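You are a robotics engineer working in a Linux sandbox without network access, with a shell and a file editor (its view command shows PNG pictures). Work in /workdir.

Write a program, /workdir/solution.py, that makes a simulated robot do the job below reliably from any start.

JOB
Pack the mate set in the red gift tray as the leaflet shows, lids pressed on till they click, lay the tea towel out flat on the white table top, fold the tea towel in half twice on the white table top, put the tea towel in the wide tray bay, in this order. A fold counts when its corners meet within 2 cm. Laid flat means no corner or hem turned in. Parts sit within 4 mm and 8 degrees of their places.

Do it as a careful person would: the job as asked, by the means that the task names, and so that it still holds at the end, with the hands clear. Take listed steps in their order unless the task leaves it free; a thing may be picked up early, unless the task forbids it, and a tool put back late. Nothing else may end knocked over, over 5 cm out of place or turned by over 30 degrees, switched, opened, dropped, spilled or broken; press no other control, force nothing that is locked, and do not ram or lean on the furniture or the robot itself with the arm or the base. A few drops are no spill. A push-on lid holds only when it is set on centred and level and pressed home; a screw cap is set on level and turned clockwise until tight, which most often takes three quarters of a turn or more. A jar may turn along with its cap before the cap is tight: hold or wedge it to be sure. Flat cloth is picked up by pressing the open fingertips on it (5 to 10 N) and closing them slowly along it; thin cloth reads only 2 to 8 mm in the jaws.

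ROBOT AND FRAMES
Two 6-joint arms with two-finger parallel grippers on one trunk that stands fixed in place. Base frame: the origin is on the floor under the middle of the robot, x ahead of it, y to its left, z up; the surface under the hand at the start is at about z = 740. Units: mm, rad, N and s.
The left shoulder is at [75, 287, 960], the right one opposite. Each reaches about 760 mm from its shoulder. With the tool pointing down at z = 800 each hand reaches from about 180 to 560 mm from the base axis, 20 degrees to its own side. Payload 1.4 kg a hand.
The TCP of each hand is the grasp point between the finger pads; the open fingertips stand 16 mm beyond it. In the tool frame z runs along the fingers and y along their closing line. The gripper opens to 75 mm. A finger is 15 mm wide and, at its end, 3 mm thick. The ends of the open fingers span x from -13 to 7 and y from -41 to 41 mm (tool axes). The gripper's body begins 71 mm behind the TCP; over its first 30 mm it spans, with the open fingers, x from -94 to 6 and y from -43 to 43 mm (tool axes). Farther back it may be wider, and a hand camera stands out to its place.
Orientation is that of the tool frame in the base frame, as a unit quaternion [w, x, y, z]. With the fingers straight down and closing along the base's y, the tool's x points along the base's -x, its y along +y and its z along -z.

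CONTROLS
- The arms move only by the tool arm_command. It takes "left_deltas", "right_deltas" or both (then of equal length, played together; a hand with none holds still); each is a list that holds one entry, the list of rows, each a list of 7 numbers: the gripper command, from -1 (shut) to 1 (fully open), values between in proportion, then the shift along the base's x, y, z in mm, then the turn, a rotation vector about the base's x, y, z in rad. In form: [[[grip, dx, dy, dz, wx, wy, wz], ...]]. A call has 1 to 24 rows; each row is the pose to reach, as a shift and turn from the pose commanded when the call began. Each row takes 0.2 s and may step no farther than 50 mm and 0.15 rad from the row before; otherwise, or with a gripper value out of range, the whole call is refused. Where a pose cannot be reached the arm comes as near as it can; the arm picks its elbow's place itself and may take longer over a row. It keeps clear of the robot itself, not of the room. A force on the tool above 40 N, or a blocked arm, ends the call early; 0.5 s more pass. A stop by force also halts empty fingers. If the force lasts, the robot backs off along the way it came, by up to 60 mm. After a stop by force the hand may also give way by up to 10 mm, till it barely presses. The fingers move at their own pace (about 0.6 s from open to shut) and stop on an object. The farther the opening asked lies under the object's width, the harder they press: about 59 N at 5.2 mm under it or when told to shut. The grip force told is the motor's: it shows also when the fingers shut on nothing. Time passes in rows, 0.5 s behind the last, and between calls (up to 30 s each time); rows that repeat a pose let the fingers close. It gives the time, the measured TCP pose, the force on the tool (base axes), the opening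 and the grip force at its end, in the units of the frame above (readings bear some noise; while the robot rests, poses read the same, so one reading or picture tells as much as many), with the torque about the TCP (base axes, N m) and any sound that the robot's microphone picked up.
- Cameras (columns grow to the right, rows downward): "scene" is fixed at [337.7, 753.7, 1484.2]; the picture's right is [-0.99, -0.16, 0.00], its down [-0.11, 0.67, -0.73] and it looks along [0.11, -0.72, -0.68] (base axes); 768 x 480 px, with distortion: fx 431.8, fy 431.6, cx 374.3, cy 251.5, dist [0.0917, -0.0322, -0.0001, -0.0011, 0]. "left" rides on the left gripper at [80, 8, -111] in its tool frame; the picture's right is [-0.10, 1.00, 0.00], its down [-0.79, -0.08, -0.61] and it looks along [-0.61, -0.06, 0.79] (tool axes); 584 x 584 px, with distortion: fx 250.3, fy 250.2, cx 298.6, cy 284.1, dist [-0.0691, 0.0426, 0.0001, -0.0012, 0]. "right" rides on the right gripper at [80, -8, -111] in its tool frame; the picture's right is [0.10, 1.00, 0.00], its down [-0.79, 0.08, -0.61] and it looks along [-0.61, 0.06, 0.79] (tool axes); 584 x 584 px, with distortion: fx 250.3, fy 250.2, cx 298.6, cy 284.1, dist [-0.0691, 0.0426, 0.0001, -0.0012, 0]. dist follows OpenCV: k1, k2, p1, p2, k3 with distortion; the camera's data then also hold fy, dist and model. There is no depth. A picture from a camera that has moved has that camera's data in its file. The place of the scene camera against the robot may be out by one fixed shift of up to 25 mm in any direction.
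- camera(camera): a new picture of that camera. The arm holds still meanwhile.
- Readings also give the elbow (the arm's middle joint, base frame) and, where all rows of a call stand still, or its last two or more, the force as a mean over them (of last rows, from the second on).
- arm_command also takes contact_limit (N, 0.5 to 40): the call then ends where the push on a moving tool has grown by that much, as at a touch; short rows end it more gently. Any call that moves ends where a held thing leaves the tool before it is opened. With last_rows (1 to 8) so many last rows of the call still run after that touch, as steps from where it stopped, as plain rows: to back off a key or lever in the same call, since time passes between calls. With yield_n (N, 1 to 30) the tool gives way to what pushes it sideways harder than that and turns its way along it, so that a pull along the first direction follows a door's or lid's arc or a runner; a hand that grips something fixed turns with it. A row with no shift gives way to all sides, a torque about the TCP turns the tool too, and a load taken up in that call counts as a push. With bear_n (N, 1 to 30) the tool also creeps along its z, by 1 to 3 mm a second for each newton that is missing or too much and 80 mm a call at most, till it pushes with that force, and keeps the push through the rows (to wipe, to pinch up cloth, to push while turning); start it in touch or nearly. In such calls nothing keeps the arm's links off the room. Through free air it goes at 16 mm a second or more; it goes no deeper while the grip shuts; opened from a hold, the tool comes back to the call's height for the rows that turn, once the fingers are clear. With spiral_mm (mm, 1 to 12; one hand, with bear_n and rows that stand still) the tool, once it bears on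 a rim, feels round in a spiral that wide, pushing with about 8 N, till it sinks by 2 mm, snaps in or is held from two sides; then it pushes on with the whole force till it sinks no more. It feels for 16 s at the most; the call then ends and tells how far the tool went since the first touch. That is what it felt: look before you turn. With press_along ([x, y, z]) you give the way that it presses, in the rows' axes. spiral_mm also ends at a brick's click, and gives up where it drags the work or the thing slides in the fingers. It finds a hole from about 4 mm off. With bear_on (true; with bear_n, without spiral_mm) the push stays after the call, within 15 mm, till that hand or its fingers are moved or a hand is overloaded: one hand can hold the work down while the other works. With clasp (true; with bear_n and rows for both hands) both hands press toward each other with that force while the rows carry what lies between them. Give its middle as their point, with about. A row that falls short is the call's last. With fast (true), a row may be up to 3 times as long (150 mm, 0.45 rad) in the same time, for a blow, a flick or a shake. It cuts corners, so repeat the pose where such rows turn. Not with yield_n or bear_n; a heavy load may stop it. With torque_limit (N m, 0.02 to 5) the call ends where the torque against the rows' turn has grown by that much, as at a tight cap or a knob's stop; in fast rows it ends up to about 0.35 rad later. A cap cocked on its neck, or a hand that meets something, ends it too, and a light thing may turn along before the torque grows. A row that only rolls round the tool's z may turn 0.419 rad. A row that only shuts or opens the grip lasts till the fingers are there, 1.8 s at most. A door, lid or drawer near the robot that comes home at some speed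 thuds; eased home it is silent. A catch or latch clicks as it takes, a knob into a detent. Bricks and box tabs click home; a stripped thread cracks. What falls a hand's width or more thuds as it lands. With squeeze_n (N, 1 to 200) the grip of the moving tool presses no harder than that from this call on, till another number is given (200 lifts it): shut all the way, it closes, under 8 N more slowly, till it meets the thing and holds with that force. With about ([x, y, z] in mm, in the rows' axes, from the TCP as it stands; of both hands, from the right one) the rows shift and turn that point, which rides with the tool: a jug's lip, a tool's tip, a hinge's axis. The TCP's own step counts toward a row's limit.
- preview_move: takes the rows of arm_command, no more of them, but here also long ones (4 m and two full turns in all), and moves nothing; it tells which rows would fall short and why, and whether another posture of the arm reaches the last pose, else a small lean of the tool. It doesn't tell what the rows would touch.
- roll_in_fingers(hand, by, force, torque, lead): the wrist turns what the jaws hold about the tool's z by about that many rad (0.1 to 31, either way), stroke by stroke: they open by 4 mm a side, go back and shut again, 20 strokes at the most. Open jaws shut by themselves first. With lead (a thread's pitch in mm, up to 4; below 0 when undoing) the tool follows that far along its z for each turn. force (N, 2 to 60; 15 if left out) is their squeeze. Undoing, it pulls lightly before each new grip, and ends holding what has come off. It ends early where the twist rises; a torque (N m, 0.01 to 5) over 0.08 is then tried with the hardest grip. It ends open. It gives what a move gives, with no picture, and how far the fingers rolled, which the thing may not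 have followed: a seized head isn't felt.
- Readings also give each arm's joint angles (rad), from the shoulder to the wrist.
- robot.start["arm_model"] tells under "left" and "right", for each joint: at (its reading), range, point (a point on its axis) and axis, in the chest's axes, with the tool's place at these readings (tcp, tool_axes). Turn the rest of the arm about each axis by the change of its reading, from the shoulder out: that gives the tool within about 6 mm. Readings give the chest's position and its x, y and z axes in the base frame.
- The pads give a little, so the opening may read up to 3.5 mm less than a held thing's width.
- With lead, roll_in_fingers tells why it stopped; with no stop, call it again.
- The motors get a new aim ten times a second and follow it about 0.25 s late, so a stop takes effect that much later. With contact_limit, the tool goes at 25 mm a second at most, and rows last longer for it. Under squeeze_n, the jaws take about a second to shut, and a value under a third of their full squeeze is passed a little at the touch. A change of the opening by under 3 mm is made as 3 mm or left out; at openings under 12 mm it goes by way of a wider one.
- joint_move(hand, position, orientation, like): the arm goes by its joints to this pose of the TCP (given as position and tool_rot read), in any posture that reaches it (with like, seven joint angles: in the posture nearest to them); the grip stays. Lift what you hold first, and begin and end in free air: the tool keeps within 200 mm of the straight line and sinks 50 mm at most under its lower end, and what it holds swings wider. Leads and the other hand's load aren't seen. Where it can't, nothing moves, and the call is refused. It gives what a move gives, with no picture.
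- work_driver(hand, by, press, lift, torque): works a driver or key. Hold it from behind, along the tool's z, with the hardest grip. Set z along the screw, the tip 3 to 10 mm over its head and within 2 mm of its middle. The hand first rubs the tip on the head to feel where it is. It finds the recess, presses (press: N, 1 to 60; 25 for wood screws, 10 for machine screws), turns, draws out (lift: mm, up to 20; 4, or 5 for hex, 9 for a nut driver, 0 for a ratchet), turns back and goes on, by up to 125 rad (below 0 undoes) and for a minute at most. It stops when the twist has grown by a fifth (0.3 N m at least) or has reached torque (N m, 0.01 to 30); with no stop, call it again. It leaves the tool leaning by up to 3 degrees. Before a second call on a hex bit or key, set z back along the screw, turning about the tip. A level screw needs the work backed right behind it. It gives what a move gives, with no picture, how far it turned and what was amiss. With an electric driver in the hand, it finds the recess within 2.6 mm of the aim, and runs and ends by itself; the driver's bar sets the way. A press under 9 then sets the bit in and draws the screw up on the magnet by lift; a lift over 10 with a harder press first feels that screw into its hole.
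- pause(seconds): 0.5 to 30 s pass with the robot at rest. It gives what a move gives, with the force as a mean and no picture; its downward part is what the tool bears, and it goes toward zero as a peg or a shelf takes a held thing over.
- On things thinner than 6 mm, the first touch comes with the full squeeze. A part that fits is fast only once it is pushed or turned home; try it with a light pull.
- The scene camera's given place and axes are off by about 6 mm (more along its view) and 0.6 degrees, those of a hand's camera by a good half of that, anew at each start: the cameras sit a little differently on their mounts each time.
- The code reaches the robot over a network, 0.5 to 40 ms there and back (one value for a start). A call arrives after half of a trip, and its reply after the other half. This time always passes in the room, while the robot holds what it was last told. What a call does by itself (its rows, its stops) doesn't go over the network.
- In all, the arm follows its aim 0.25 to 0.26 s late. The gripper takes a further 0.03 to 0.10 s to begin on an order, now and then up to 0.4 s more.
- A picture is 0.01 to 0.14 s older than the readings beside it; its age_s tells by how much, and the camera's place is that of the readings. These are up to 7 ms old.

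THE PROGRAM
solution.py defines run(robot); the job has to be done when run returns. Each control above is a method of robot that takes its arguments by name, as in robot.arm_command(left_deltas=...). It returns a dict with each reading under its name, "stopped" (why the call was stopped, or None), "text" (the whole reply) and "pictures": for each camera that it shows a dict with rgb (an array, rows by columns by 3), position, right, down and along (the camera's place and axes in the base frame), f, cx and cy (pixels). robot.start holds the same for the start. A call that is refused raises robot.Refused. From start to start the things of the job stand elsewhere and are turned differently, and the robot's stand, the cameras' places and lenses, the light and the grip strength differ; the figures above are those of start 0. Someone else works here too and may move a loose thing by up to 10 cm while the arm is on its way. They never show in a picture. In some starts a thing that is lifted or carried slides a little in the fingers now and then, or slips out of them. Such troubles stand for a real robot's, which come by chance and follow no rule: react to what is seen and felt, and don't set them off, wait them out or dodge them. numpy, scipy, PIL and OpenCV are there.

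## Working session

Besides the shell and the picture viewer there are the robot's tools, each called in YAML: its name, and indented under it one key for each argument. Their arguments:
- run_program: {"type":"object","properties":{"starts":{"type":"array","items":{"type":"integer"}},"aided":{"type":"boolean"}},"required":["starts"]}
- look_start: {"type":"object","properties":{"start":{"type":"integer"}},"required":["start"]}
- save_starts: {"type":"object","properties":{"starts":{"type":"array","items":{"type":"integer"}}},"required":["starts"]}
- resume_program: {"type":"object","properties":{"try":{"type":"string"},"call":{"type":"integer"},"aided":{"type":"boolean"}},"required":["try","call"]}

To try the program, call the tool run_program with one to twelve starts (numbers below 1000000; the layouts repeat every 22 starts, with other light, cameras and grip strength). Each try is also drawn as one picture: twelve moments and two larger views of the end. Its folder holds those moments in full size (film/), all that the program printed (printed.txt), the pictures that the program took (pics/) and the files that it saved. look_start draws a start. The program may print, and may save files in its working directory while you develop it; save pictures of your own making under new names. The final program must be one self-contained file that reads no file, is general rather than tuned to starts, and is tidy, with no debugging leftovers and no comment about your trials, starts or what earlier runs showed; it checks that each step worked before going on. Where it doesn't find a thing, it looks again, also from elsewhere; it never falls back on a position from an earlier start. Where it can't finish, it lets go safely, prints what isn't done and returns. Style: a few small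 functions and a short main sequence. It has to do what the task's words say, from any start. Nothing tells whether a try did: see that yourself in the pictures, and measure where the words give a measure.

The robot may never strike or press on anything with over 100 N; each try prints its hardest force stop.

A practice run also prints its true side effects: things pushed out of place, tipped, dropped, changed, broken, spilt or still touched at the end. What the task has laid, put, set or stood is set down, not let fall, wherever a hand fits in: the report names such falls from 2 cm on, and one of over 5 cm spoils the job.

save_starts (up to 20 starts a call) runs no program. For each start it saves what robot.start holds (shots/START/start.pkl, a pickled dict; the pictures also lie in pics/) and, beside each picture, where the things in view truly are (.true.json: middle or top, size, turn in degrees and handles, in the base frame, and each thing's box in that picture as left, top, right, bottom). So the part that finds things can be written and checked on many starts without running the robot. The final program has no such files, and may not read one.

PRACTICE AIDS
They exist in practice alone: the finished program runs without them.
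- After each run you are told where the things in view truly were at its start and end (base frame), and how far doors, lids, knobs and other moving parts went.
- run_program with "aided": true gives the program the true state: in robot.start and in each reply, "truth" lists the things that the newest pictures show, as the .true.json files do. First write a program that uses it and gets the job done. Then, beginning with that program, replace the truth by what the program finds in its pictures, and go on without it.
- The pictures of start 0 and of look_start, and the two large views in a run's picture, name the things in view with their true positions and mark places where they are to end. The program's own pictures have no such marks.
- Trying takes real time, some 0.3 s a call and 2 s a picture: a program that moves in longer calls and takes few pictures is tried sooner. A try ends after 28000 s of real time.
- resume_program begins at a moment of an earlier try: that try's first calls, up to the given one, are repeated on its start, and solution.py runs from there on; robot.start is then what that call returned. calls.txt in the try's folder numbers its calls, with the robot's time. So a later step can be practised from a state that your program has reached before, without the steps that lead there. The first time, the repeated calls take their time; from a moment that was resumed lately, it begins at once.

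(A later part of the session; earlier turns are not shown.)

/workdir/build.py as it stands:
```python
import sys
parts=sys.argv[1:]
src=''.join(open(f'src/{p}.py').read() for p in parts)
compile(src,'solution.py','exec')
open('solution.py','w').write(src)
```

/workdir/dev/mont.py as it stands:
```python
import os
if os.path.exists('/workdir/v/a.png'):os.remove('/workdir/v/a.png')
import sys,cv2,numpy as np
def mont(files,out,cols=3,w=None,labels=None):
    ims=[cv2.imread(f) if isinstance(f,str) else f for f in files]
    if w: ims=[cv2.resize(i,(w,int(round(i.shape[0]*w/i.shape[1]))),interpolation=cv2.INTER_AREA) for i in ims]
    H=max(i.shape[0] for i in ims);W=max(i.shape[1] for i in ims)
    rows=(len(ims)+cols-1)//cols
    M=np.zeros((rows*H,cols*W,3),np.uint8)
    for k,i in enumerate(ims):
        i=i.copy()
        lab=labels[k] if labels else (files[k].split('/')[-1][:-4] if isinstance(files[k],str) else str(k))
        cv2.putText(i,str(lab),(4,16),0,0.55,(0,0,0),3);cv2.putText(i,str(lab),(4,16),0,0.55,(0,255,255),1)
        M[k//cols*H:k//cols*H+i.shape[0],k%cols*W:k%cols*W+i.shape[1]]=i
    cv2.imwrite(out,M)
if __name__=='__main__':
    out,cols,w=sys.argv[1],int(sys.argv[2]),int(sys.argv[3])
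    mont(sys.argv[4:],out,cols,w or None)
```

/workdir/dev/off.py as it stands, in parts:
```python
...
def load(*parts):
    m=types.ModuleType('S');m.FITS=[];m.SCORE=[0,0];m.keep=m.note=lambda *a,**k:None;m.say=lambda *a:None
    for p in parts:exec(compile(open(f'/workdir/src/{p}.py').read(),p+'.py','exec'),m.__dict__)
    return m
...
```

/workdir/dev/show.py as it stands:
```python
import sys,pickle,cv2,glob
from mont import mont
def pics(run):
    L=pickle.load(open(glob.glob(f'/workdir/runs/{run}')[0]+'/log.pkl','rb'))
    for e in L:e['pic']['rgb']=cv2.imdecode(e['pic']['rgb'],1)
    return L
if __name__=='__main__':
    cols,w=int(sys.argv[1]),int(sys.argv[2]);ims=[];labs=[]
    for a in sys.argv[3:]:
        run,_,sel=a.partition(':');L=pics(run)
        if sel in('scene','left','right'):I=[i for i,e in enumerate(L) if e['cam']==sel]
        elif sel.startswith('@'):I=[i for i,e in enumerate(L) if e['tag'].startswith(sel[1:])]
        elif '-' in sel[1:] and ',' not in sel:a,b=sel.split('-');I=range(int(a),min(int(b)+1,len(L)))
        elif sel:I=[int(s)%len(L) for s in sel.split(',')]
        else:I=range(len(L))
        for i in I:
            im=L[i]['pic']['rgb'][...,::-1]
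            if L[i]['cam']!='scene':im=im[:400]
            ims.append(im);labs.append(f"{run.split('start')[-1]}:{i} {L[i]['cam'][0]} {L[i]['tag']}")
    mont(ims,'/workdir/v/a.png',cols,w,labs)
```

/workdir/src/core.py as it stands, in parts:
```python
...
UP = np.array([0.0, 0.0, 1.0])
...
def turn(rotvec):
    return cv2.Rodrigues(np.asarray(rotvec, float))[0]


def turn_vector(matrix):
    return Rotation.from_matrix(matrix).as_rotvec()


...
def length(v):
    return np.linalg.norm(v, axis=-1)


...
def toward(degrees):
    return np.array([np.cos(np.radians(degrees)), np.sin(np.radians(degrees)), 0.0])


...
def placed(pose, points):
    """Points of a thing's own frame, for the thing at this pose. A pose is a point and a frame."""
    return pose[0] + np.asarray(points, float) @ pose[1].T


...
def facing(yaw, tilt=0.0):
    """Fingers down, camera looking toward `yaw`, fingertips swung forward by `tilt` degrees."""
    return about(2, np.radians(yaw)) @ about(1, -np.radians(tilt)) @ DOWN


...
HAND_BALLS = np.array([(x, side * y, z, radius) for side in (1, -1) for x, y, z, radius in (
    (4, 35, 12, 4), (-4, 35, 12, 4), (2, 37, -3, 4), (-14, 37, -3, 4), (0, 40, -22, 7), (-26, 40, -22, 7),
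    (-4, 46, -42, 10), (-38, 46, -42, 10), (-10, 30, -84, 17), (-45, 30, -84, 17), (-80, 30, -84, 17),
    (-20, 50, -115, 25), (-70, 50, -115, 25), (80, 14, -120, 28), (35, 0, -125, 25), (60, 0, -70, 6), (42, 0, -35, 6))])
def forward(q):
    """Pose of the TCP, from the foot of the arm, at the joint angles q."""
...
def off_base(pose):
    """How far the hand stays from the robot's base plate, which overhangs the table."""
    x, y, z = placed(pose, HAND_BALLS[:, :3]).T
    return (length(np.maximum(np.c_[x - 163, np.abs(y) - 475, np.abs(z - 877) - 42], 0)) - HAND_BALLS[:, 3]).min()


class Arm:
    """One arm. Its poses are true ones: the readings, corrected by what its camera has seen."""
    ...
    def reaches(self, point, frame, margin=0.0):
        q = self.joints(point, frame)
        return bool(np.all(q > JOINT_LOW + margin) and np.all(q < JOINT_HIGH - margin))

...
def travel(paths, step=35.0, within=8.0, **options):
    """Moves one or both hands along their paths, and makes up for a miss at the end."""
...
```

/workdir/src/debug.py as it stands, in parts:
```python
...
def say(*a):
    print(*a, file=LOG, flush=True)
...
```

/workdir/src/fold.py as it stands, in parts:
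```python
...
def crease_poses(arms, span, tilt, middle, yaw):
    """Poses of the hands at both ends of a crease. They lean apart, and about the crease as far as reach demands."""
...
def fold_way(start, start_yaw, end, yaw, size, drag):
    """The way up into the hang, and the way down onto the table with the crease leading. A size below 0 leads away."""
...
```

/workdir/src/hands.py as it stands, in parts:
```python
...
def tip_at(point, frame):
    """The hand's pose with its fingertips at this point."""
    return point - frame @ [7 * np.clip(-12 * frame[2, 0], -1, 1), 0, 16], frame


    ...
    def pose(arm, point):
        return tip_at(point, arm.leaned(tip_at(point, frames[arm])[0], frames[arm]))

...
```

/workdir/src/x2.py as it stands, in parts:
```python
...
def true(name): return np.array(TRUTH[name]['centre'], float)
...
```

View /workdir/v/a.png

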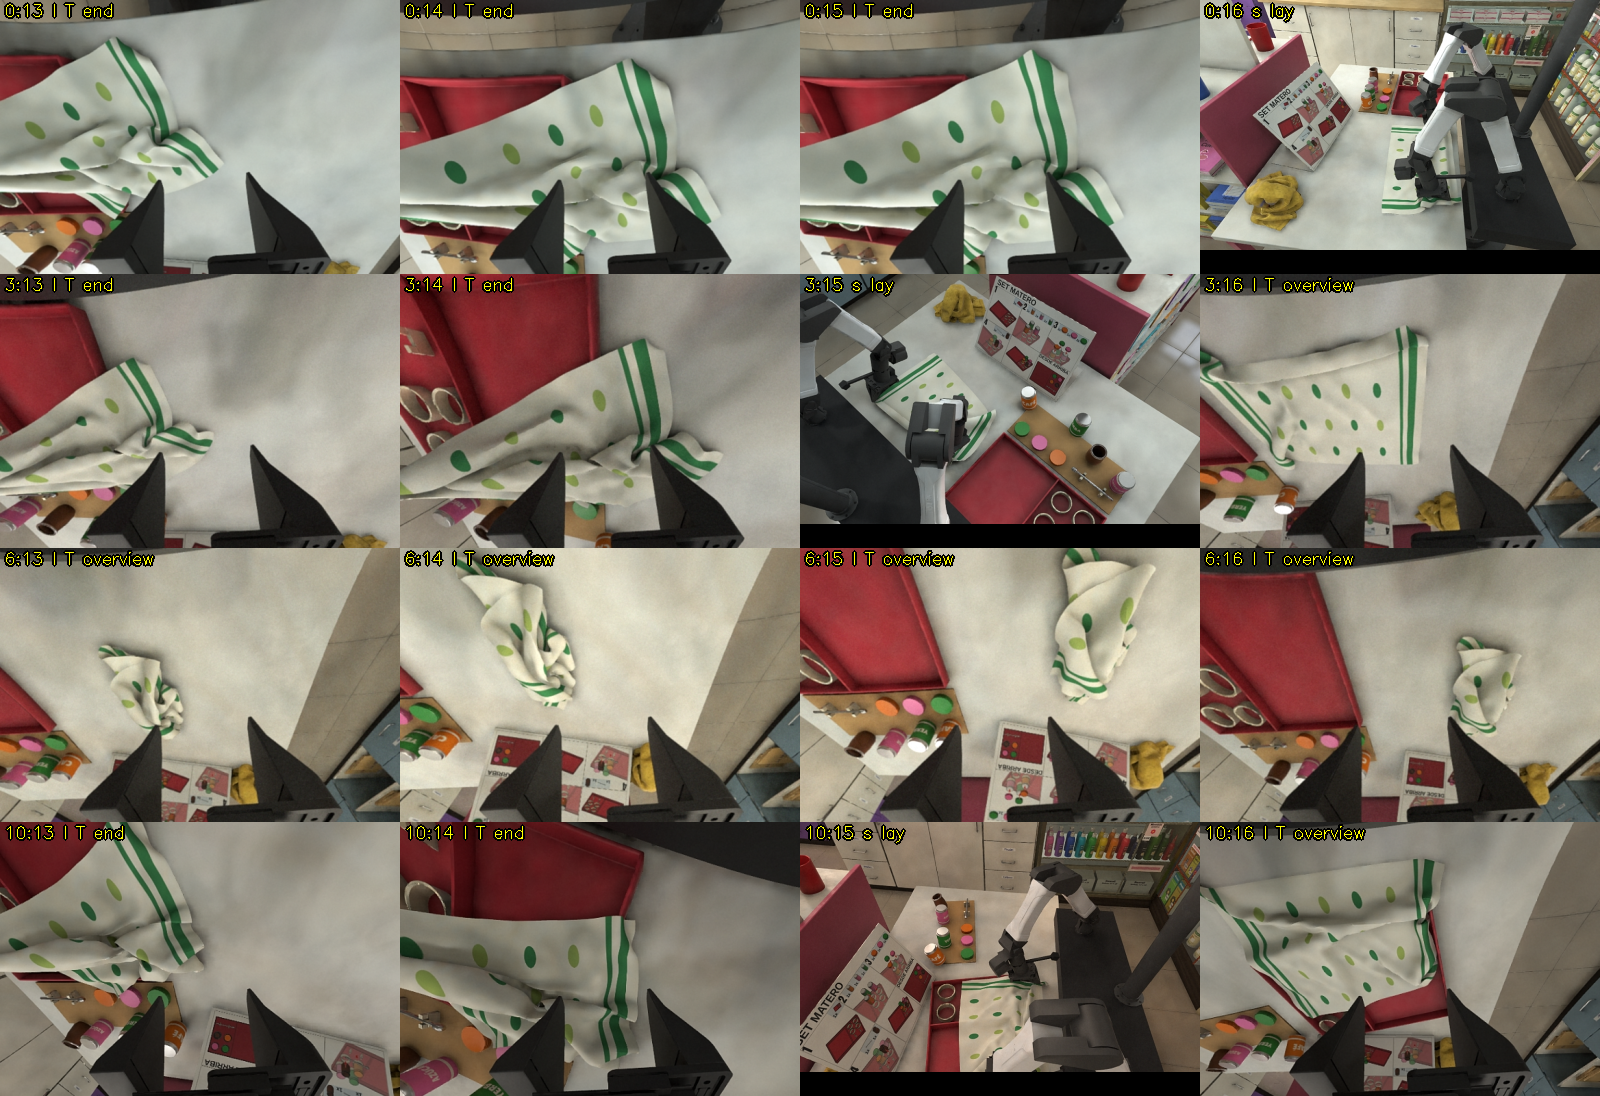

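```bash
cd /workdir; python3 - <<'E'
import json,glob,numpy as np
for s in range(22):
    T={}
    for n in (s,s+22):
      for f in glob.glob(f'shots/{n}/pics/*.true.json')+glob.glob(f'shots/{n}/*.true.json'):
        d=json.load(open(f)); d=d if isinstance(d,list) else d.get('things',d)
        for t in d: T.setdefault(t['name'],t)
    t=T.get('tea towel');tr=T.get('red gift tray')
    c=np.array(t['own_corners']).astype(int)
    print(s,'tray',tr['centre'][:2],'edge',tr['centre'][1]+212,'heap',t['centre'][:2],'c3',c[3][:2],'room',c[3][1]-tr['centre'][1]-212,'c2',c[2], round(np.degrees(np.arctan2(*(c[1]-c[3])[1::-1]))))
print(T.keys()); print(t)
E
```

```text
0 tray [360.0, -390.0] edge -178.0 heap [382.0, 142.0] c3 [258  61] room 239.0 c2 [450  93 749] 26
1 tray [310.0, -340.0] edge -128.0 heap [335.0, 210.0] c3 [213 160] room 288.0 c2 [404 150 759] 16
2 tray [310.0, -340.0] edge -128.0 heap [377.0, 155.0] c3 [236 141] room 269.0 c2 [421  77 741] -2
3 tray [310.0, -390.0] edge -178.0 heap [360.0, 95.0] c3 [222  47] room 225.0 c2 [413  27 782] 9
4 tray [310.0, -290.0] edge -78.0 heap [365.0, 202.0] c3 [206 194] room 272.0 c2 [412 131 741] 2
5 tray [310.0, -340.0] edge -128.0 heap [332.0, 164.0] c3 [204 137] room 265.0 c2 [387  92 770] 5
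6 tray [310.0, -340.0] edge -128.0 heap [408.0, 182.0] c3 [273 133] room 261.0 c2 [468 118 756] 13
7 tray [310.0, -290.0] edge -78.0 heap [388.0, 191.0] c3 [222 211] room 289.0 c2 [434 114 749] -7
8 tray [310.0, -390.0] edge -178.0 heap [377.0, 111.0] c3 [239  62] room 240.0 c2 [435  43 762] 12
9 tray [310.0, -340.0] edge -128.0 heap [350.0, 132.0] c3 [212 101] room 229.0 c2 [385  41 741] 3
10 tray [310.0, -390.0] edge -178.0 heap [400.0, 82.0] c3 [286   1] room 179.0 c2 [489  43 741] 33
11 tray [310.0, -290.0] edge -78.0 heap [351.0, 199.0] c3 [180 215] room 293.0 c2 [399 121 755] -3
12 tray [310.0, -390.0] edge -178.0 heap [409.0, 132.0] c3 [299  53] room 231.0 c2 [489  76 741] 30
13 tray [310.0, -390.0] edge -178.0 heap [346.0, 151.0] c3 [231  78] room 256.0 c2 [418 103 750] 26
14 tray [310.0, -390.0] edge -178.0 heap [384.0, 158.0] c3 [225 108] room 286.0 c2 [450 127 741] 19
15 tray [310.0, -390.0] edge -178.0 heap [364.0, 148.0] c3 [263  59] room 237.0 c2 [435 105 748] 31
16 tray [310.0, -390.0] edge -178.0 heap [387.0, 150.0] c3 [240 147] room 325.0 c2 [423  69 741] -5
17 tray [310.0, -390.0] edge -178.0 heap [343.0, 123.0] c3 [201  79] room 257.0 c2 [406  61 746] 15
18 tray [310.0, -390.0] edge -178.0 heap [344.0, 97.0] c3 [201  87] room 265.0 c2 [393  19 750] -1
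19 tray [310.0, -390.0] edge -178.0 heap [408.0, 121.0] c3 [258 129] room 307.0 c2 [456  37 741] -8
20 tray [310.0, -390.0] edge -178.0 heap [397.0, 107.0] c3 [271  38] room 216.0 c2 [456  56 746] 25
21 tray [310.0, -390.0] edge -178.0 heap [337.0, 114.0] c3 [199  60] room 238.0 c2 [404  51 741] 14
dict_keys(['green yerba tin', 'pink sugar tin', 'orange coffee tin', 'wooden mate cup', 'steel drinking straw', 'green tin lid', 'pink tin lid', 'orange tin lid', 'tea towel', 'white table top', 'wide tray bay', 'red gift tray', 'mate set board'])
{'name': 'tea towel', 'centre': [337.0, 114.0, 765.0], 'corners': [[210.0, 138.0, 758.0], [198.0, 45.0, 745.0], [453.0, 88.0, 757.0], [429.0, 166.0, 759.0]], 'top_z': 819.0, 'own_corners': [[315.0, 97.0, 741.0], [477.0, 128.0, 741.0], [404.0, 51.0, 741.0], [199.0, 60.0, 741.0]], 'lies_open': 0.19, 'box': [276, 203, 388, 256]}
```

```bash
cd /workdir; grep -n -A40 "RESULT fold1" runs/024_start5/log.txt | cut -c1-210 | head -70; cat runs/023_start0/log.txt | cut -c1-250 | head -60
```

```text
467:RESULT fold1 [-1.  1. -2.] [10.  0. -7.] [-182.  442.    1.] [-171.  441.   -4.] 758.0
468-  t458.3 r1197 r n17 [416.1 182.5 907. ] e [ 1.3 -3.2 -2.3] [-0.2 -0.1 -0.5] F [-4.3 -4.6 -1.4] op 75.0  
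469-PIC 60 right T fold aim [[234, 367, 742], [416, -75, 741], [406, -75, 748], [235, 366, 744]] 0.51 758.0
470-dots 5 [-6.5 13.3  1. ] 10.3
471-  t460.3 r1199 l n7 [471.6 342.8 892.6] e [ 1.8 -0.8  1.5] [-0.1  0.  -0.4] F [-8.1 -1.2 -0.6] op 75.0  
472-  t460.3 r1199 r n7 [305.4 160.1 893.5] e [-0.3  2.3  4. ] [0.3 0.1 0.6] F [-1.1 -6.  -1.3] op 75.0  
473-  t461.6 r1200 l n5 [471.6 222.8 892.6] e [-1.3  7.6 -2.6] [-0.   0.4  0.4] F [ 5.9  0.2 -0.2] op 75.0  
474-    >> ['left hand out of reach, approached as far as the arm can: row 4 (row 4: the arm would meet the other arm; shor']
475-  t462.9 r1201 r n7 [333.7 170.3 782.5] e [-24.5  -7.2  92.9] [-0.4  0.5  0.5] F [-2.  -4.4 -0.8] op 62.0  
476-  t462.9 r1201 l n7 [448.7 211.7 782.5] e [ 19.9  16.4 109.5] [ -3.1 -16.8   0.5] F [-3.4  0.3 -0.5] op 62.0  
477-    >> ['left hand out of reach, approached as far as the arm can: row 1 (row 1: the arm would meet the other arm; shor']
478-  t463.8 r1201 r n4 [333.7 170.3 782.5] e [-6.4 -1.9 35. ] [ 0.  -0.  -0.2] F [-2.2 -3.1  1.4] op 62.0  
479-  t463.8 r1201 l n4 [448.7 211.7 782.5] e [10.3  7.7 49.7] [-1.9 -8.   0.2] F [-2.4  0.4  0.5] op 62.0  
480-    >> ['left hand out of reach, approached as far as the arm can: row 2 (row 2: the arm would meet the other arm; shor']
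481-  t464.9 r1202 r n3 [333.7 170.3 782.5] e [0.5 0.3 0.2] [ 0.2 -0.2 -0.1] F [0.5 1.3 2.1] op 62.0  
482-  t464.9 r1202 l n3 [448.7 211.7 782.5] e [ 3.4  3.3 19. ] [-0.5 -2.8  0.2] F [-0.8 -0.4  0.2] op 62.0  
483-    >> ['left hand out of reach, approached as far as the arm can: row 2 (row 2: the arm would meet the other arm; shor']
484-  t465.6 r1203 r n2 [333.7 170.3 782.5] e [ 0.3  0.4 -0.4] [-0.  -0.2  0.1] F [-0.5 -0.6  0.3] op 62.0  
485-  t465.6 r1203 l n2 [448.7 211.7 782.5] e [ 2.4  1.6 12.8] [-0.4 -1.8 -0.1] F [-8.   0.   0.8] op 62.0  
486-    >> ['left hand out of reach, approached as far as the arm can: row 1 (row 1: the arm would meet the other arm; shor', 'right hand out of reach, approached as far as the arm can: row 1 (row 1: the arm wo
487-  t466.3 r1204 r n6 [333.7 170.3 759.5] e [-1.4 -2.  10.7] [-0.4  0.1 -0.1] F [-1.5 -2.2  1.4] op 62.0  
488-  t466.3 r1204 l n6 [448.7 211.7 759.5] e [ 0.9  1.3 30.7] [-0.3 -1.1 -0.1] F [-2.   0.5  1.3] op 62.0  
489-    >> ['left hand out of reach, approached as far as the arm can: row 1 (row 1: the arm would meet the other arm; shor']
490-floor [np.float64(12.7), np.float64(32.8)]
491-  t477.3 r1233 r n14 [333.7 170.3 770.1] e [-7.2 -7.6 -5.2] [-0.8  2.1  0.2] F [-0.1  2.   6.2] op 2.0  
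492-  t477.3 r1233 l n14 [448.7 211.7 790.2] e [14.8  8.6  1.5] [ 2.9 -4.3 -0.8] F [ 0.4 -0.6 -0.1] op 0.0  
493-  t478.3 r1235 r n5 [333.7 170.3 782.1] e [ -4.4  -6.  -13.2] [-0.8  1.3  0.1] F [-0.6 -2.2 -0.6] op 2.0  
494-  t478.3 r1235 l n5 [448.7 211.7 802.2] e [ 1.4  0.7 11. ] [ 0.3 -1.   0.2] F [-0.8  0.3 -1.2] op 0.0  
495-    >> ['left hand out of reach, approached as far as the arm can: row 1 (row 1: joint 4 at its end (1 is at the should']
496-held [(2.0, 50.4), (0.0, 38.5)]
497-PIC 61 right T pinched [[225, 328, 742], [418, -78, 741], [397, -75, 747], [227, 326, 744]] 0.48 765.0
498-PIC 62 left T pinched [[225, 328, 742], [418, -78, 741], [397, -75, 747], [227, 326, 744]] 0.48 765.0
499-MID2 62 12 [391.2 191.  746. ] 19.793985463824924 2.0 0.0 [[-9.0, -39.0], [2.0, -3.0], [-9.0, 0.0], [-8.0, -40.0]]
500-  t483.9 r1256 r n34 [ 445.    35.2 1011.5] e [ -1.1  -2.9 -15.1] [-1.2  0.1 -0.5] F [-0.9 -0.6  0.5] op 2.0  
501-  t483.9 r1256 l n34 [ 458.8  170.4 1012.2] e [ 0.7  1.1 12. ] [0.5 0.1 0.4] F [0.3 0.1 0.4] op 0.0  
502-  t486.4 r1261 r n34 [549.4  20.9 998.9] e [-2.9 -1.8 -9.5] [-0.9  1.4  0.1] F [-5.3 -3.4 -2.7] op 2.0  
503-  t486.4 r1261 l n34 [ 565.4  155.9 1000.7] e [ 0.   0.  -0.9] [ 0.1 -0.1 -0. ] F [-4.8  0.2 -1.6] op 0.0  
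504-PIC 63 scene fold hang [[356, 88, 742], [455, -66, 741], [577, -22, 747], [562, -17, 772]] 0.19 985.0
505-  t491.9 r1274 r n28 [322.1  40.7 797.1] e [ 4.1 -0.   8.3] [ 0.6 -1.6 -0.4] F [-0.4 -1.8  1.1] op 2.0  
506-  t491.9 r1274 l n28 [334.  176.1 797.1] e [-0.6  0.2  2.1] [-0.1 -0.3 -0. ] F [ 1.7 -0.2  2.1] op 0.0  
507-  t493.2 r1278 r n28 [304.1  42.3 767.5] e [ 0.9 -0.5 -0.6] [-0.1 -0.2 -0.2] F [ 1.8 -0.8  1.2] op 2.0  
  t3.6 r3 l n15 [479.6 261.5 917.2] e [-1.1  0.1 -0.9] [ 0.3  0.1 -0.3] F [-4.9 -2.1 -0.7] op 75.1  
  t3.6 r3 r n15 [318.8 -20.6 917.3] e [ 0.9 -0.7 -0.6] [-0.  -0.3  0. ] F [-1.5 -2.1 -0.6] op 75.1  
f1 150 18 apart [228, 228, 227, 227, 228, 228, 228, 228, 228, 227, 227, 227] base 3 every row is in reach
    lean [0, 0, 3, 9, 0, 0, 0, 0, 0, 3, 6, 6] [0, 0, 0, 0, 0, 0, 0, 0, 0, 0, 0, 0]
f2 150 24 110 85 apart [23, 26, 23, 24, 24, 24, 24, 24, 24, 24, 26, 26, 26, 26] base 5 every row is in reach
    lean [0, 0, 0, 0, 0, 3, 33, 30, 24, 12, 0, 0, 0, 0] [9, 0, 9, 15, 15, 0, 18, 15, 9, 0, 0, 0, 0, 0]
f1 150 24 apart [228, 228, 227, 227, 227, 228, 227, 228, 228, 227, 227, 227] base 1 left hand would fall short: row 5, 6 (row 5: the arm would meet the robot's body; short by 6.0 mm and 0.0 rad; another posture of the arm reaches the last pose)
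    lean [0, 0, 6, 15, 0, 0, 0, 0, 0, 6, 9, 12] [0, 0, 0, 0, 3, 0, 15, 0, 0, 0, 0, 0]
f2 150 24 110 85 apart [24, 26, 24, 24, 24, 24, 24, 24, 24, 24, 26, 26, 26, 26] base 10 every row is in reach
    lean [0, 0, 0, 0, 0, 3, 33, 30, 24, 12, 0, 0, 0, 0] [3, 0, 3, 12, 15, 0, 18, 15, 9, 0, 0, 0, 0, 0]
f1 182 18 apart [228, 228, 227, 227, 228, 228, 228, 228, 228, 227, 227, 227] base 3 every row is in reach
    lean [0, 0, 6, 15, 0, 0, 0, 0, 0, 6, 9, 12] [0, 0, 0, 0, 0, 0, 0, 0, 0, 0, 0, 0]
f2 182 24 110 85 apart [23, 26, 23, 23, 23, 24, 24, 24, 24, 24, 26, 26, 26, 26] base 5 every row is in reach
    lean [0, 0, 0, 0, 0, 3, 33, 30, 24, 12, 0, 0, 0, 0] [9, 0, 9, 18, 18, 0, 18, 15, 9, 0, 0, 0, 0, 0]
f1 182 24 apart [228, 228, 227, 227, 228, 228, 227, 228, 227, 227, 227, 227] base 1 every row is in reach
    lean [0, 0, 9, 18, 0, 0, 0, 0, 3, 12, 15, 15] [0, 0, 0, 0, 0, 0, 15, 0, 0, 0, 0, 0]
f2 182 24 110 85 apart [24, 26, 24, 24, 24, 24, 24, 24, 24, 24, 26, 26, 26, 26] base 10 every row is in reach
    lean [0, 0, 0, 0, 0, 3, 33, 30, 24, 12, 0, 0, 0, 0] [3, 0, 3, 12, 15, 0, 18, 15, 9, 0, 0, 0, 0, 0]
90 25 260 True -7 every row is in reach
90 25 280 True 13 every row is in reach
90 25 300 True 33 every row is in reach
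90 32 260 True -18 every row is in reach
90 32 280 True 2 every row is in reach
90 32 300 True 22 every row is in reach
90 40 260 True -12 right hand would fall short: row 1 (row 1: the arm would meet the robot's body; short by 4.0 mm and 
90 40 280 True -4 every row is in reach
90 40 300 True 14 every row is in reach
105 25 260 True -21 every row is in reach
105 25 280 True -1 every row is in reach
105 25 300 True 19 every row is in reach
105 32 260 True -25 every row is in reach
105 32 280 True -12 every row is in reach
105 32 300 True 8 every row is in reach
105 40 260 True -12 right hand would fall short: row 1 (row 1: the arm would meet the robot's body; short by 9.0 mm and 
105 40 280 True -12 every row is in reach
105 40 300 True 1 every row is in reach
```

```bash
cd /workdir; cat > src/x15.py <<'E'

def apart(a, b):
    return (cdist(placed(a, HAND_BALLS[:, :3]), placed(b, HAND_BALLS[:, :3])) - HAND_BALLS[:, 3] - HAND_BALLS[:, 3:]).min()
def cp(arms, span, tilts, middle, yaw):
    poses = {}
    for arm, tilt in zip(arms, tilts):
        point = middle + arm.side * span / 2 * toward(yaw)
        options = [tip_at(point, turn(toward(yaw) * np.radians(lean)) @ facing(yaw, tilt + dt)) for lean, dt in sorted(product(range(-75, 76, 3), range(-24, 37, 4)), key=lambda o: abs(o[0]) + 1.5 * abs(o[1]))]
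        poses[arm] = next((pose for pose in options if arm.reaches(*pose, 0.03) and off_base(pose) > 0), None) or options[0]
    return poses
def main(robot):
    L, R = Arm(robot, 'left'), Arm(robot, 'right')
    def rows(arm, poses):
        o = forward(arm.q + arm.lag); return [[[1.0, *map(float, pose[0] - arm.foot - o[0]), *map(float, turn_vector(pose[1] @ o[1].T))] for pose in poses]]
    p = crease_poses([L, R], 330, 15, np.array([400, 120, 900.]), 60)
    travel({a: [p[a]] for a in p})
    def check(name, span, tilts, way):
        P = [cp([L, R], span, tilts, *w) for w in way]
        r = robot.preview_move(right_deltas=rows(R, [p[R] for p in P]), left_deltas=rows(L, [p[L] for p in P]))
        say(name, 'apart', [round(apart(p[L], p[R])) for p in P], r['text'][:300].replace('\n', ' '))
        say('    lean', *[[round(np.degrees(length(turn_vector(p[a][1] @ facing(w[1], 0).T)))) for p, w in zip(P, way)] for a in (R, L)])
    for yc in (160, 185):
        C = np.array([381, yc, 742.]); first = [(C + 60 * UP, 0), (C, 0), (C + 100 * UP, 0), (C + 250 * UP, 0)]
        check(f'lift {yc}', 315, (10, 0), first)
        for name, end, size in (('a-', yc - 235, 230), ('a+', yc + 10, -230)):
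            up, down = fold_way(C, 0, np.array([381, end, 742.]), 0, size, 25)
            check(f'{name} {yc}', 315, (10, 0), first[:2] + down[:0] + up[-1:] + down)
        for th in (0, 15):
          for yc2 in (90, 140):
            C2 = np.array([375, yc2, 742.])
            up, down = fold_way(C, 0, C2 + 115 * toward(th), 90 + th, -230, 25)
            check(f'c {yc} {th} {yc2}', 315, (0, 0), first[:2] + up + down)
    for th, yc2, tilt in product((0, 15), (90, 140), (6, 12)):
        C2 = np.array([375, yc2, 742.])
        up, down = fold_way(C2, th, C2 + 90 * toward(th - 90), th, 172, 25)
        check(f'c2 {th} {yc2} {tilt}', 194, (-tilt, tilt), [(C2 + 60 * UP, th), (C2, th)] + up[-1:] + down)
E
python3 build.py core vision tray towel hands fold debug exp x15
```

```text
(no output)
```

run_program:
  starts: [0]
  aided: true

```text
start 0: the program ran to its end; ended at 18 s after 23 calls; force stops 0; side effects: none; picture: runs/029_start0/film.png
truly, at the start (base frame, mm): green yerba tin middle [650.0, -295.0, 789.0], turned -90.0 degrees; pink sugar tin middle [650.0, -375.0, 789.0], turned -90.0 degrees; orange coffee tin middle [650.0, -215.0, 789.0], turned -90.0 degrees; wooden mate cup middle [675.0, -500.0, 785.0], turned 43.0 degrees; steel drinking straw middle [567.0, -509.0, 770.0], turned -90.0 degrees; green tin lid middle [568.0, -215.0, 754.0], turned -90.0 degrees; pink tin lid middle [568.0, -295.0, 754.0], turned -90.0 degrees; orange tin lid middle [568.0, -375.0, 754.0], turned -90.0 degrees; tea towel middle [382.0, 142.0, 766.0], its own corners [[357.0, 121.0, 741.0], [512.0, 183.0, 741.0], [450.0, 93.0, 749.0], [258.0, 61.0, 741.0]], 17% lying open; white table top top [570.0, -90.0, 740.0], turned -90.0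 degrees; wide tray bay top [360.0, -301.0, 745.0], turned -90.0 degrees; red gift tray middle [360.0, -390.0, 757.0], turned -90.0 degrees; mate set board middle [610.0, -390.0, 758.0], turned -90.0 degrees
truly, at the end (base frame, mm): green yerba tin middle [650.0, -295.0, 789.0], turned -90.0 degrees; pink sugar tin middle [650.0, -375.0, 789.0], turned -90.0 degrees; orange coffee tin middle [650.0, -215.0, 789.0], turned -90.0 degrees; wooden mate cup middle [675.0, -500.0, 785.0], turned 43.0 degrees; steel drinking straw middle [567.0, -509.0, 770.0], turned -90.0 degrees; green tin lid middle [568.0, -215.0, 754.0], turned -90.0 degrees; pink tin lid middle [568.0, -295.0, 754.0], turned -90.0 degrees; orange tin lid middle [568.0, -375.0, 754.0], turned -90.0 degrees; tea towel middle [382.0, 142.0, 766.0], its own corners [[357.0, 121.0, 741.0], [512.0, 183.0, 741.0], [450.0, 93.0, 749.0], [258.0, 61.0, 741.0]], 17% lying open; white table top top [570.0, -90.0, 740.0], turned -90.0 degrees; wide tray bay top [360.0, -301.0, 745.0], turned -90.0 degrees; yellow t-shirt middle [833.0, 379.0, 772.0], its own corners (two of the hem, then the upper outer ends) [[754.0, 375.0, 741.0], [826.0, 383.0, 741.0], [882.0, 281.0, 741.0], [778.0, 456.0, 741.0]], the middle of its top edge [917.0, 357.0, 745.0], 21% lying open; red gift tray middle [360.0, -390.0, 757.0], turned -90.0 degrees; mate set leaflet middle [830.0, 24.0, 873.0], turned -96.0 degrees
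```

```bash
cd /workdir; cut -c1-330 runs/029_start0/log.txt
```

```text
  t3.6 r2 l n15 [479.6 261.5 917.2] e [-0.6 -0.4  0.1] [ 0.3  0.1 -0.3] F [-5.5 -2.2 -0.8] op 75.1  
  t3.6 r2 r n15 [318.8 -20.6 917.3] e [ 0.2 -0.4 -0.9] [-0.2  0.  -0. ] F [-2.  -2.7 -0.6] op 75.1  
lift 160 apart [90, 59, 97, 66] left hand would fall short: row 1 (row 1: the arm would meet the other arm; short by 27.0 mm and 0.209 rad; another posture of the arm reaches the last pose) right hand would fall short: row 1, 3, 4 (row 1: the arm would meet the other arm; short by 20.0 mm and 0.105 rad; another posture of the ar
    lean [8, 26, 0, 18] [10, 10, 10, 26]
a- 160 apart [90, 59, 96, 72, 90, 101, 92, 48, 48] left hand would fall short: row 1, 3, 4 (row 1: the arm would meet the other arm; short by 27.0 mm and 0.209 rad; another posture of the arm reaches the last pose) right hand would fall short: row 1 (row 1: the arm would meet the other arm; short by 20.0 mm and 0.105 rad; anothe
    lean [8, 26, 3, 0, 0, 0, 8, 24, 24] [10, 10, 10, 84, 76, 59, 49, 36, 33]
a+ 160 apart [90, 59, 92, 92, 88, 96, 86, 58, 58] left hand would fall short: row 1, 4 (row 1: the arm would meet the other arm; short by 27.0 mm and 0.209 rad; another posture of the arm reaches the last pose) right hand would fall short: row 1, 3, 4 (row 1: the arm would meet the other arm; short by 20.0 mm and 0.105 rad; anot
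    lean [8, 26, 75, 66, 51, 27, 14, 28, 27] [10, 10, 26, 22, 18, 10, 10, 10, 10]
c 160 0 90 apart [95, 71, 85, 101, 119, 113, 114, 113, 115, 115, 115, 115, 115, 115] right hand would fall short: row 3, 4, 5 (row 3: the arm would meet the other arm; short by 35.0 mm and 0.157 rad; another posture of the arm reaches the last pose)
    lean [8, 26, 12, 0, 8, 12, 6, 0, 0, 0, 0, 0, 0, 0] [8, 7, 8, 10, 12, 3, 9, 6, 0, 0, 0, 0, 0, 0]
c 160 0 140 apart [95, 71, 85, 101, 120, 112, 115, 115, 114, 115, 115, 115, 114, 113] right hand would fall short: row 3, 4, 5 (row 3: the arm would meet the other arm; short by 35.0 mm and 0.157 rad; another posture of the arm reaches the last pose)
    lean [8, 26, 12, 0, 8, 18, 9, 6, 3, 0, 0, 0, 3, 6] [8, 7, 8, 10, 15, 3, 9, 6, 0, 0, 0, 0, 0, 0]
c 160 15 90 apart [95, 71, 85, 112, 119, 112, 160, 160, 150, 129, 115, 114, 113, 113] right hand would fall short: row 3, 4 (row 3: the arm would meet the other arm; short by 35.0 mm and 0.157 rad; another posture of the arm reaches the last pose)
    lean [8, 26, 12, 0, 8, 15, 3, 0, 0, 0, 0, 3, 6, 9] [8, 7, 8, 18, 9, 3, 21, 20, 16, 8, 0, 0, 0, 0]
c 160 15 140 apart [95, 71, 85, 101, 127, 112, 125, 125, 114, 115, 114, 113, 112, 112] right hand would fall short: row 3, 4, 5 (row 3: the arm would meet the other arm; short by 35.0 mm and 0.157 rad; another posture of the arm reaches the last pose)
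    lean [8, 26, 12, 0, 12, 21, 6, 3, 3, 0, 3, 9, 12, 15] [8, 7, 8, 9, 9, 3, 20, 17, 6, 0, 0, 0, 0, 0]
lift 185 apart [79, 58, 96, 66] left hand would fall short: row 1 (row 1: the arm would meet the other arm; short by 9.0 mm and 0.07 rad; another posture of the arm reaches the last pose) right hand would fall short: row 3, 4 (row 3: the arm would meet the other arm; short by 43.0 mm and 0.209 rad; another posture of the arm rea
    lean [15, 28, 6, 21] [10, 10, 10, 26]
a- 185 apart [79, 58, 75, 86, 108, 113, 89, 40, 40] left hand would fall short: row 1 (row 1: the arm would meet the other arm; short by 9.0 mm and 0.07 rad; another posture of the arm reaches the last pose)
    lean [15, 28, 4, 0, 0, 0, 8, 24, 24] [10, 10, 86, 80, 77, 61, 43, 28, 25]
a+ 185 apart [79, 58, 130, 100, 92, 97, 70, 57, 57] left hand would fall short: row 1, 4 (row 1: the arm would meet the other arm; short by 9.0 mm and 0.07 rad; another posture of the arm reaches the last pose) right hand would fall short: row 3, 4 (row 3: the arm would meet the other arm; short by 118.0 mm and 0.454 rad; anothe
    lean [15, 28, 77, 75, 57, 33, 29, 32, 30] [10, 10, 26, 22, 18, 10, 10, 10, 10]
c 185 0 90 apart [83, 71, 75, 100, 120, 113, 114, 113, 115, 115, 115, 115, 115, 115] left hand would fall short: row 1, 2 (row 1: the arm would meet the other arm; short by 15.0 mm and 0.122 rad; another posture of the arm reaches the last pose) right hand would fall short: row 1, 4 (row 1: the arm would meet the other arm; shor
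    lean [15, 28, 20, 3, 8, 12, 6, 0, 0, 0, 0, 0, 0, 0] [8, 4, 8, 10, 15, 3, 9, 6, 0, 0, 0, 0, 0, 0]
c 185 0 140 apart [83, 71, 75, 100, 127, 112, 115, 115, 114, 115, 115, 115, 114, 113] left hand would fall short: row 1, 2 (row 1: the arm would meet the other arm; short by 15.0 mm and 0.122 rad; another posture of the arm reaches the last pose) right hand would fall short: row 1, 4 (row 1: the arm would meet the other arm; sho
    lean [15, 28, 20, 3, 12, 18, 9, 6, 3, 0, 0, 0, 3, 6] [8, 4, 8, 10, 15, 3, 9, 6, 0, 0, 0, 0, 0, 0]
c 185 15 90 apart [83, 71, 75, 101, 119, 112, 160, 160, 150, 129, 115, 114, 113, 113] left hand would fall short: row 1, 2 (row 1: the arm would meet the other arm; short by 15.0 mm and 0.122 rad; another posture of the arm reaches the last pose) right hand would fall short: row 1, 4 (row 1: the arm would meet the other arm; sho
    lean [15, 28, 20, 3, 8, 15, 3, 0, 0, 0, 0, 3, 6, 9] [8, 4, 8, 9, 9, 3, 21, 20, 16, 8, 0, 0, 0, 0]
c 185 15 140 apart [83, 71, 75, 101, 127, 112, 125, 125, 114, 115, 114, 113, 112, 112] left hand would fall short: row 1, 2 (row 1: the arm would meet the other arm; short by 15.0 mm and 0.122 rad; another posture of the arm reaches the last pose) right hand would fall short: row 1, 4 (row 1: the arm would meet the other arm; sh
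    lean [15, 28, 20, 3, 12, 21, 6, 3, 3, 0, 3, 9, 12, 15] [8, 4, 8, 9, 12, 3, 20, 17, 6, 0, 0, 0, 0, 0]
c2 0 90 6 apart [13, 15, 72, 66, 47, 20, 6, 7, 7] left hand would fall short: row 1, 2 (row 1: the arm would meet the other arm; short by 20.0 mm and 0.105 rad; another posture of the arm reaches the last pose) right hand would fall short: row 1, 2 (row 1: the arm would meet the other arm; short by 5.0 mm and 0.035 rad; another 
    lean [6, 6, 6, 6, 6, 6, 6, 6, 6] [7, 6, 69, 66, 57, 42, 28, 22, 19]
c2 0 90 12 apart [10, 14, 91, 104, 68, 42, -1, -1, -1] left hand would fall short: row 1, 2 (row 1: the arm would meet the other arm; short by 23.0 mm and 0.122 rad; another posture of the arm reaches the last pose) right hand would fall short: row 1, 2 (row 1: the arm would meet the other arm; short by 8.0 mm and 0.052 rad; ano
    lean [4, 4, 12, 12, 12, 12, 4, 4, 4] [4, 9, 72, 76, 60, 46, 24, 18, 16]
c2 0 140 6 apart [15, 15, 53, 47, 30, 9, 7, 6, 7] left hand would fall short: row 1 (row 1: the arm would meet the other arm; short by 23.0 mm and 0.157 rad; another posture of the arm reaches the last pose) right hand would fall short: row 1 (row 1: the arm would meet the other arm; short by 14.0 mm and 0.07 rad; another postur
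    lean [6, 6, 6, 6, 6, 6, 6, 6, 6] [6, 6, 60, 57, 48, 34, 19, 13, 11]
c2 0 140 12 apart [18, 24, 93, 87, 36, 16, 8, 7, 8] every row is in reach
    lean [4, 4, 12, 12, 12, 12, 4, 4, 4] [8, 12, 70, 67, 45, 27, 22, 17, 14]
c2 15 90 6 apart [15, 15, 66, 53, 35, 9, 7, 6, 6] every row is in reach
    lean [6, 6, 6, 6, 6, 6, 6, 6, 6] [6, 6, 66, 60, 51, 34, 22, 16, 13]
c2 15 90 12 apart [29, 31, 104, 93, 76, 48, 37, 35, 35] every row is in reach
    lean [9, 9, 12, 12, 12, 12, 12, 12, 12] [12, 12, 76, 70, 61, 44, 32, 27, 24]
c2 15 140 6 apart [15, 15, 47, 41, 25, 6, 6, 7, 10] every row is in reach
    lean [6, 6, 6, 6, 6, 6, 6, 6, 6] [6, 6, 57, 54, 45, 28, 16, 11, 8]
c2 15 140 12 apart [31, 31, 87, 81, 65, 41, 35, 35, 35] every row is in reach
    lean [9, 9, 12, 12, 12, 12, 12, 12, 12] [12, 12, 67, 64, 55, 38, 27, 22, 19]
```

```bash
cd /workdir/dev; grep -E "^PIC" ../runs/026_start8/log.txt | cut -c1-130; python3 show.py 4 400 026_start8
```

```text
PIC 0 scene start [[571, 409, 741], [551, -63, 741], [214, -59, 741], [244, 376, 741]] 0.98 754.0
PIC 1 left T low [[571, 409, 741], [551, -63, 741], [214, -59, 741], [244, 376, 741]] 0.98 754.0
PIC 2 left T low [[571, 409, 741], [551, -63, 741], [214, -59, 741], [244, 376, 741]] 0.98 754.0
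PIC 3 right T low [[571, 409, 741], [551, -63, 741], [214, -59, 741], [244, 376, 741]] 0.98 754.0
PIC 4 right T low [[579, 395, 741], [557, -73, 741], [209, -61, 741], [247, 379, 741]] 0.99 752.0
PIC 5 left T low [[587, 381, 741], [551, -51, 743], [217, -72, 741], [252, 379, 741]] 0.97 771.0
PIC 6 scene hang [[398, 313, 1151], [385, -94, 1139], [391, -119, 847], [382, 313, 855]] 0.14 1167.0
PIC 7 scene lay [[223, 311, 744], [214, -101, 754], [487, -134, 745], [472, 323, 760]] 0.83 780.0
PIC 8 scene flipped [[223, 342, 743], [198, -106, 743], [480, -126, 746], [468, 327, 760]] 0.86 760.0
PIC 9 left T laid [[223, 342, 743], [198, -106, 743], [480, -126, 746], [468, 327, 760]] 0.86 760.0
PIC 10 left T laid [[223, 342, 743], [198, -106, 743], [480, -126, 746], [468, 327, 760]] 0.86 760.0
PIC 11 left T laid [[223, 342, 743], [198, -106, 743], [480, -126, 746], [468, 327, 760]] 0.86 760.0
```

View /workdir/v/a.png

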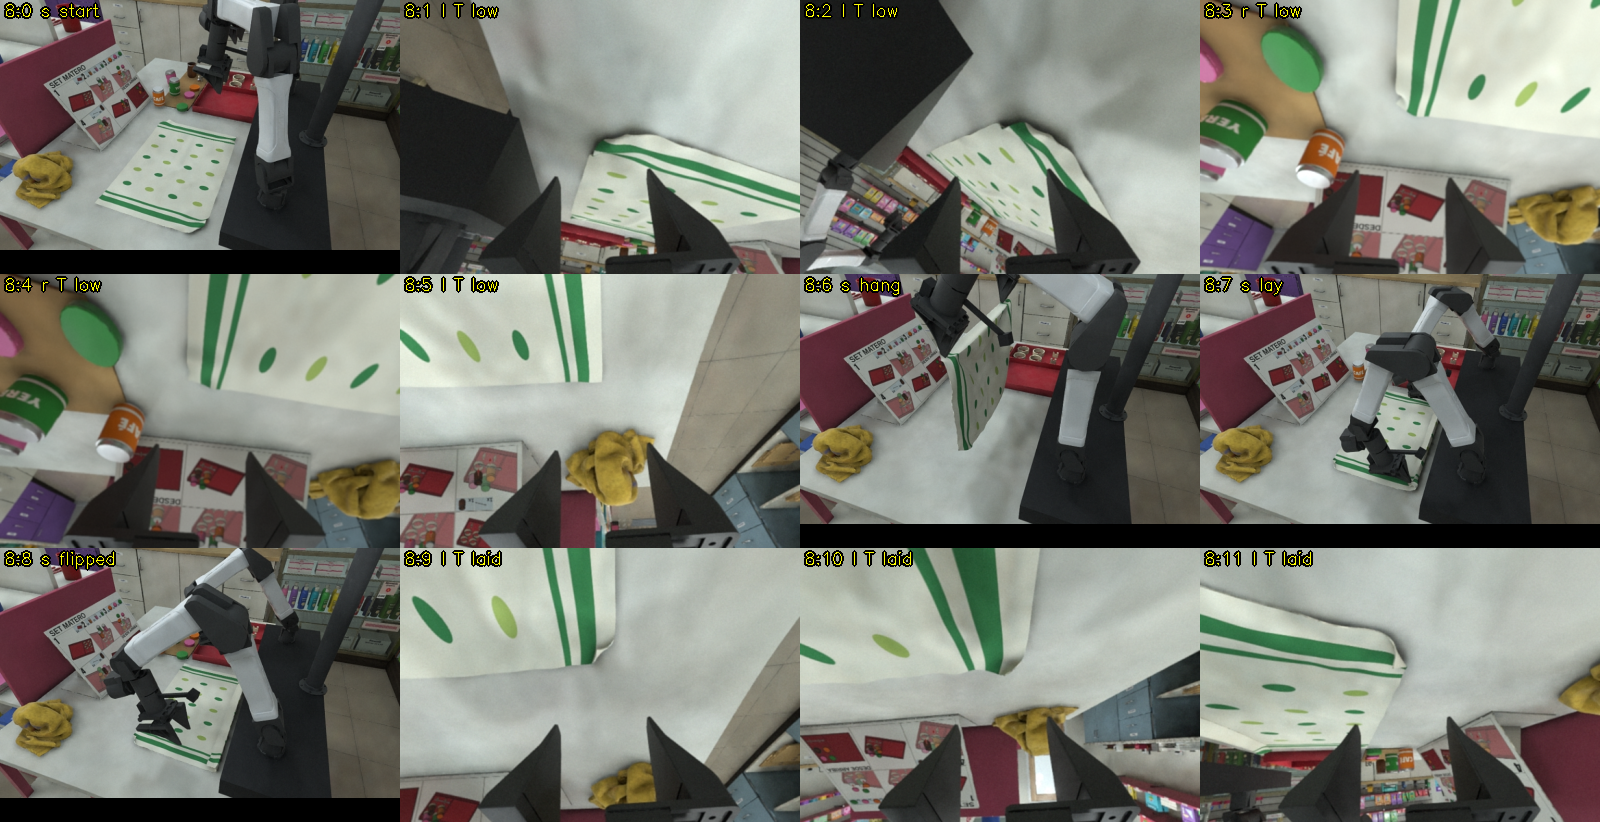

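```bash
cd /workdir; cat > src/x15.py <<'E'

def apart(a, b):
    return (cdist(placed(a, HAND_BALLS[:, :3]), placed(b, HAND_BALLS[:, :3])) - HAND_BALLS[:, 3] - HAND_BALLS[:, 3:]).min()
def cp(arms, span, tilts, middle, yaw):
    poses = {}
    for arm, tilt in zip(arms, tilts):
        point = middle + arm.side * span / 2 * toward(yaw)
        options = [tip_at(point, turn(toward(yaw) * np.radians(lean)) @ facing(yaw, tilt)) for lean in sorted(range(-75, 76, 3), key=abs)]
        poses[arm] = next((pose for pose in options if arm.reaches(*pose, 0.03) and off_base(pose) > 0), None) or options[0]
    return poses
def main(robot):
    L, R = Arm(robot, 'left'), Arm(robot, 'right')
    def rows(arm, poses):
        o = forward(arm.q + arm.lag); return [[[0.9, *map(float, pose[0] - arm.foot - o[0]), *map(float, turn_vector(pose[1] @ o[1].T))] for pose in poses]]
    p = cp([L, R], 300, (-10, 30), np.array([390, 150, 830.]), 60)
    travel({a: [p[a]] for a in p})
    import re
    def check(name, span, tilts, way, first):
        P = [cp([L, R], span, tilts, *w) for w in way]
        P = [{L: (P[0][L][0] + first, P[0][L][1]), R: P[0][R]}] + P
        r = robot.preview_move(right_deltas=rows(R, [p[R] for p in P]), left_deltas=rows(L, [p[L] for p in P]))
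        say(name, 'ap', round(apart(P[2][L], P[2][R])), re.findall(r'(\w+) hand would fall short: row ([\d, ]+) \(row \d+: the arm would meet (.{12}).*?by ([\d.]+) mm', r['text']) or r['text'][:60],
            *[[round(np.degrees(length(turn_vector(p[a][1] @ facing(w[1], t).T)))) for p, w in zip(P[1:], way)][:4] for a, t in zip((L, R), tilts)])
    for tilts, span in (((-10, 30), 136), ((-14, 34), 130), ((-20, 26), 130), ((-6, 42), 130)):
      for x, y, th in ((375, 150, 20), (391, 191, 20), (360, 191, 20), (375, 210, 16), (375, 110, 20), (400, 150, 14)):
        C = np.array([x, y, 742.])
        up, down = fold_way(C, th, np.array([310, 110, 742.]), 85, 230, 25)
        check(f'{tilts} {x} {y} {th}', span, tilts, [(C + 45 * UP, th), (C, th)] + up + down, np.array([0, 130, 0]))
E
python3 build.py core vision tray towel hands fold debug exp x15
```

```text
(no output)
```

run_program:
  starts: [0]
  aided: true

```text
start 0: the program ran to its end; ended at 6 s after 25 calls; force stops 0; side effects: none; picture: runs/030_start0/film.png
truly, at the start (base frame, mm): green yerba tin middle [650.0, -295.0, 789.0], turned -90.0 degrees; pink sugar tin middle [650.0, -375.0, 789.0], turned -90.0 degrees; orange coffee tin middle [650.0, -215.0, 789.0], turned -90.0 degrees; wooden mate cup middle [675.0, -500.0, 785.0], turned 43.0 degrees; steel drinking straw middle [567.0, -509.0, 770.0], turned -90.0 degrees; green tin lid middle [568.0, -215.0, 754.0], turned -90.0 degrees; pink tin lid middle [568.0, -295.0, 754.0], turned -90.0 degrees; orange tin lid middle [568.0, -375.0, 754.0], turned -90.0 degrees; tea towel middle [382.0, 142.0, 766.0], its own corners [[357.0, 121.0, 741.0], [512.0, 183.0, 741.0], [450.0, 93.0, 749.0], [258.0, 61.0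, 741.0]], 17% lying open; white table top top [570.0, -90.0, 740.0], turned -90.0 degrees; wide tray bay top [360.0, -301.0, 745.0], turned -90.0 degrees; red gift tray middle [360.0, -390.0, 757.0], turned -90.0 degrees; mate set board middle [610.0, -390.0, 758.0], turned -90.0 degrees
truly, at the end (base frame, mm): green yerba tin middle [650.0, -295.0, 789.0], turned -90.0 degrees; pink sugar tin middle [650.0, -375.0, 789.0], turned -90.0 degrees; orange coffee tin middle [650.0, -215.0, 789.0], turned -90.0 degrees; wooden mate cup middle [675.0, -500.0, 785.0], turned 43.0 degrees; steel drinking straw middle [567.0, -509.0, 770.0], turned -90.0 degrees; green tin lid middle [568.0, -215.0, 754.0], turned -90.0 degrees; pink tin lid middle [568.0, -295.0, 754.0], turned -90.0 degrees; orange tin lid middle [568.0, -375.0, 754.0], turned -90.0 degrees; tea towel middle [382.0, 142.0, 766.0], its own corners [[357.0, 121.0, 741.0], [512.0, 183.0, 741.0], [450.0, 93.0, 749.0], [258.0, 61.0, 741.0]], 17% lying open; wide tray bay top [360.0, -301.0, 745.0], turned -90.0 degrees; yellow t-shirt middle [833.0, 379.0, 772.0], its own corners (two of the hem, then the upper outer ends) [[754.0, 375.0, 741.0], [826.0, 383.0, 741.0], [882.0, 281.0, 741.0], [778.0, 456.0, 741.0]], the middle of its top edge [917.0, 357.0, 745.0], 21% lying open; red gift tray middle [360.0, -390.0, 757.0], turned -90.0 degrees; mate set leaflet middle [830.0, 24.0, 873.0], turned -96.0 degrees
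```

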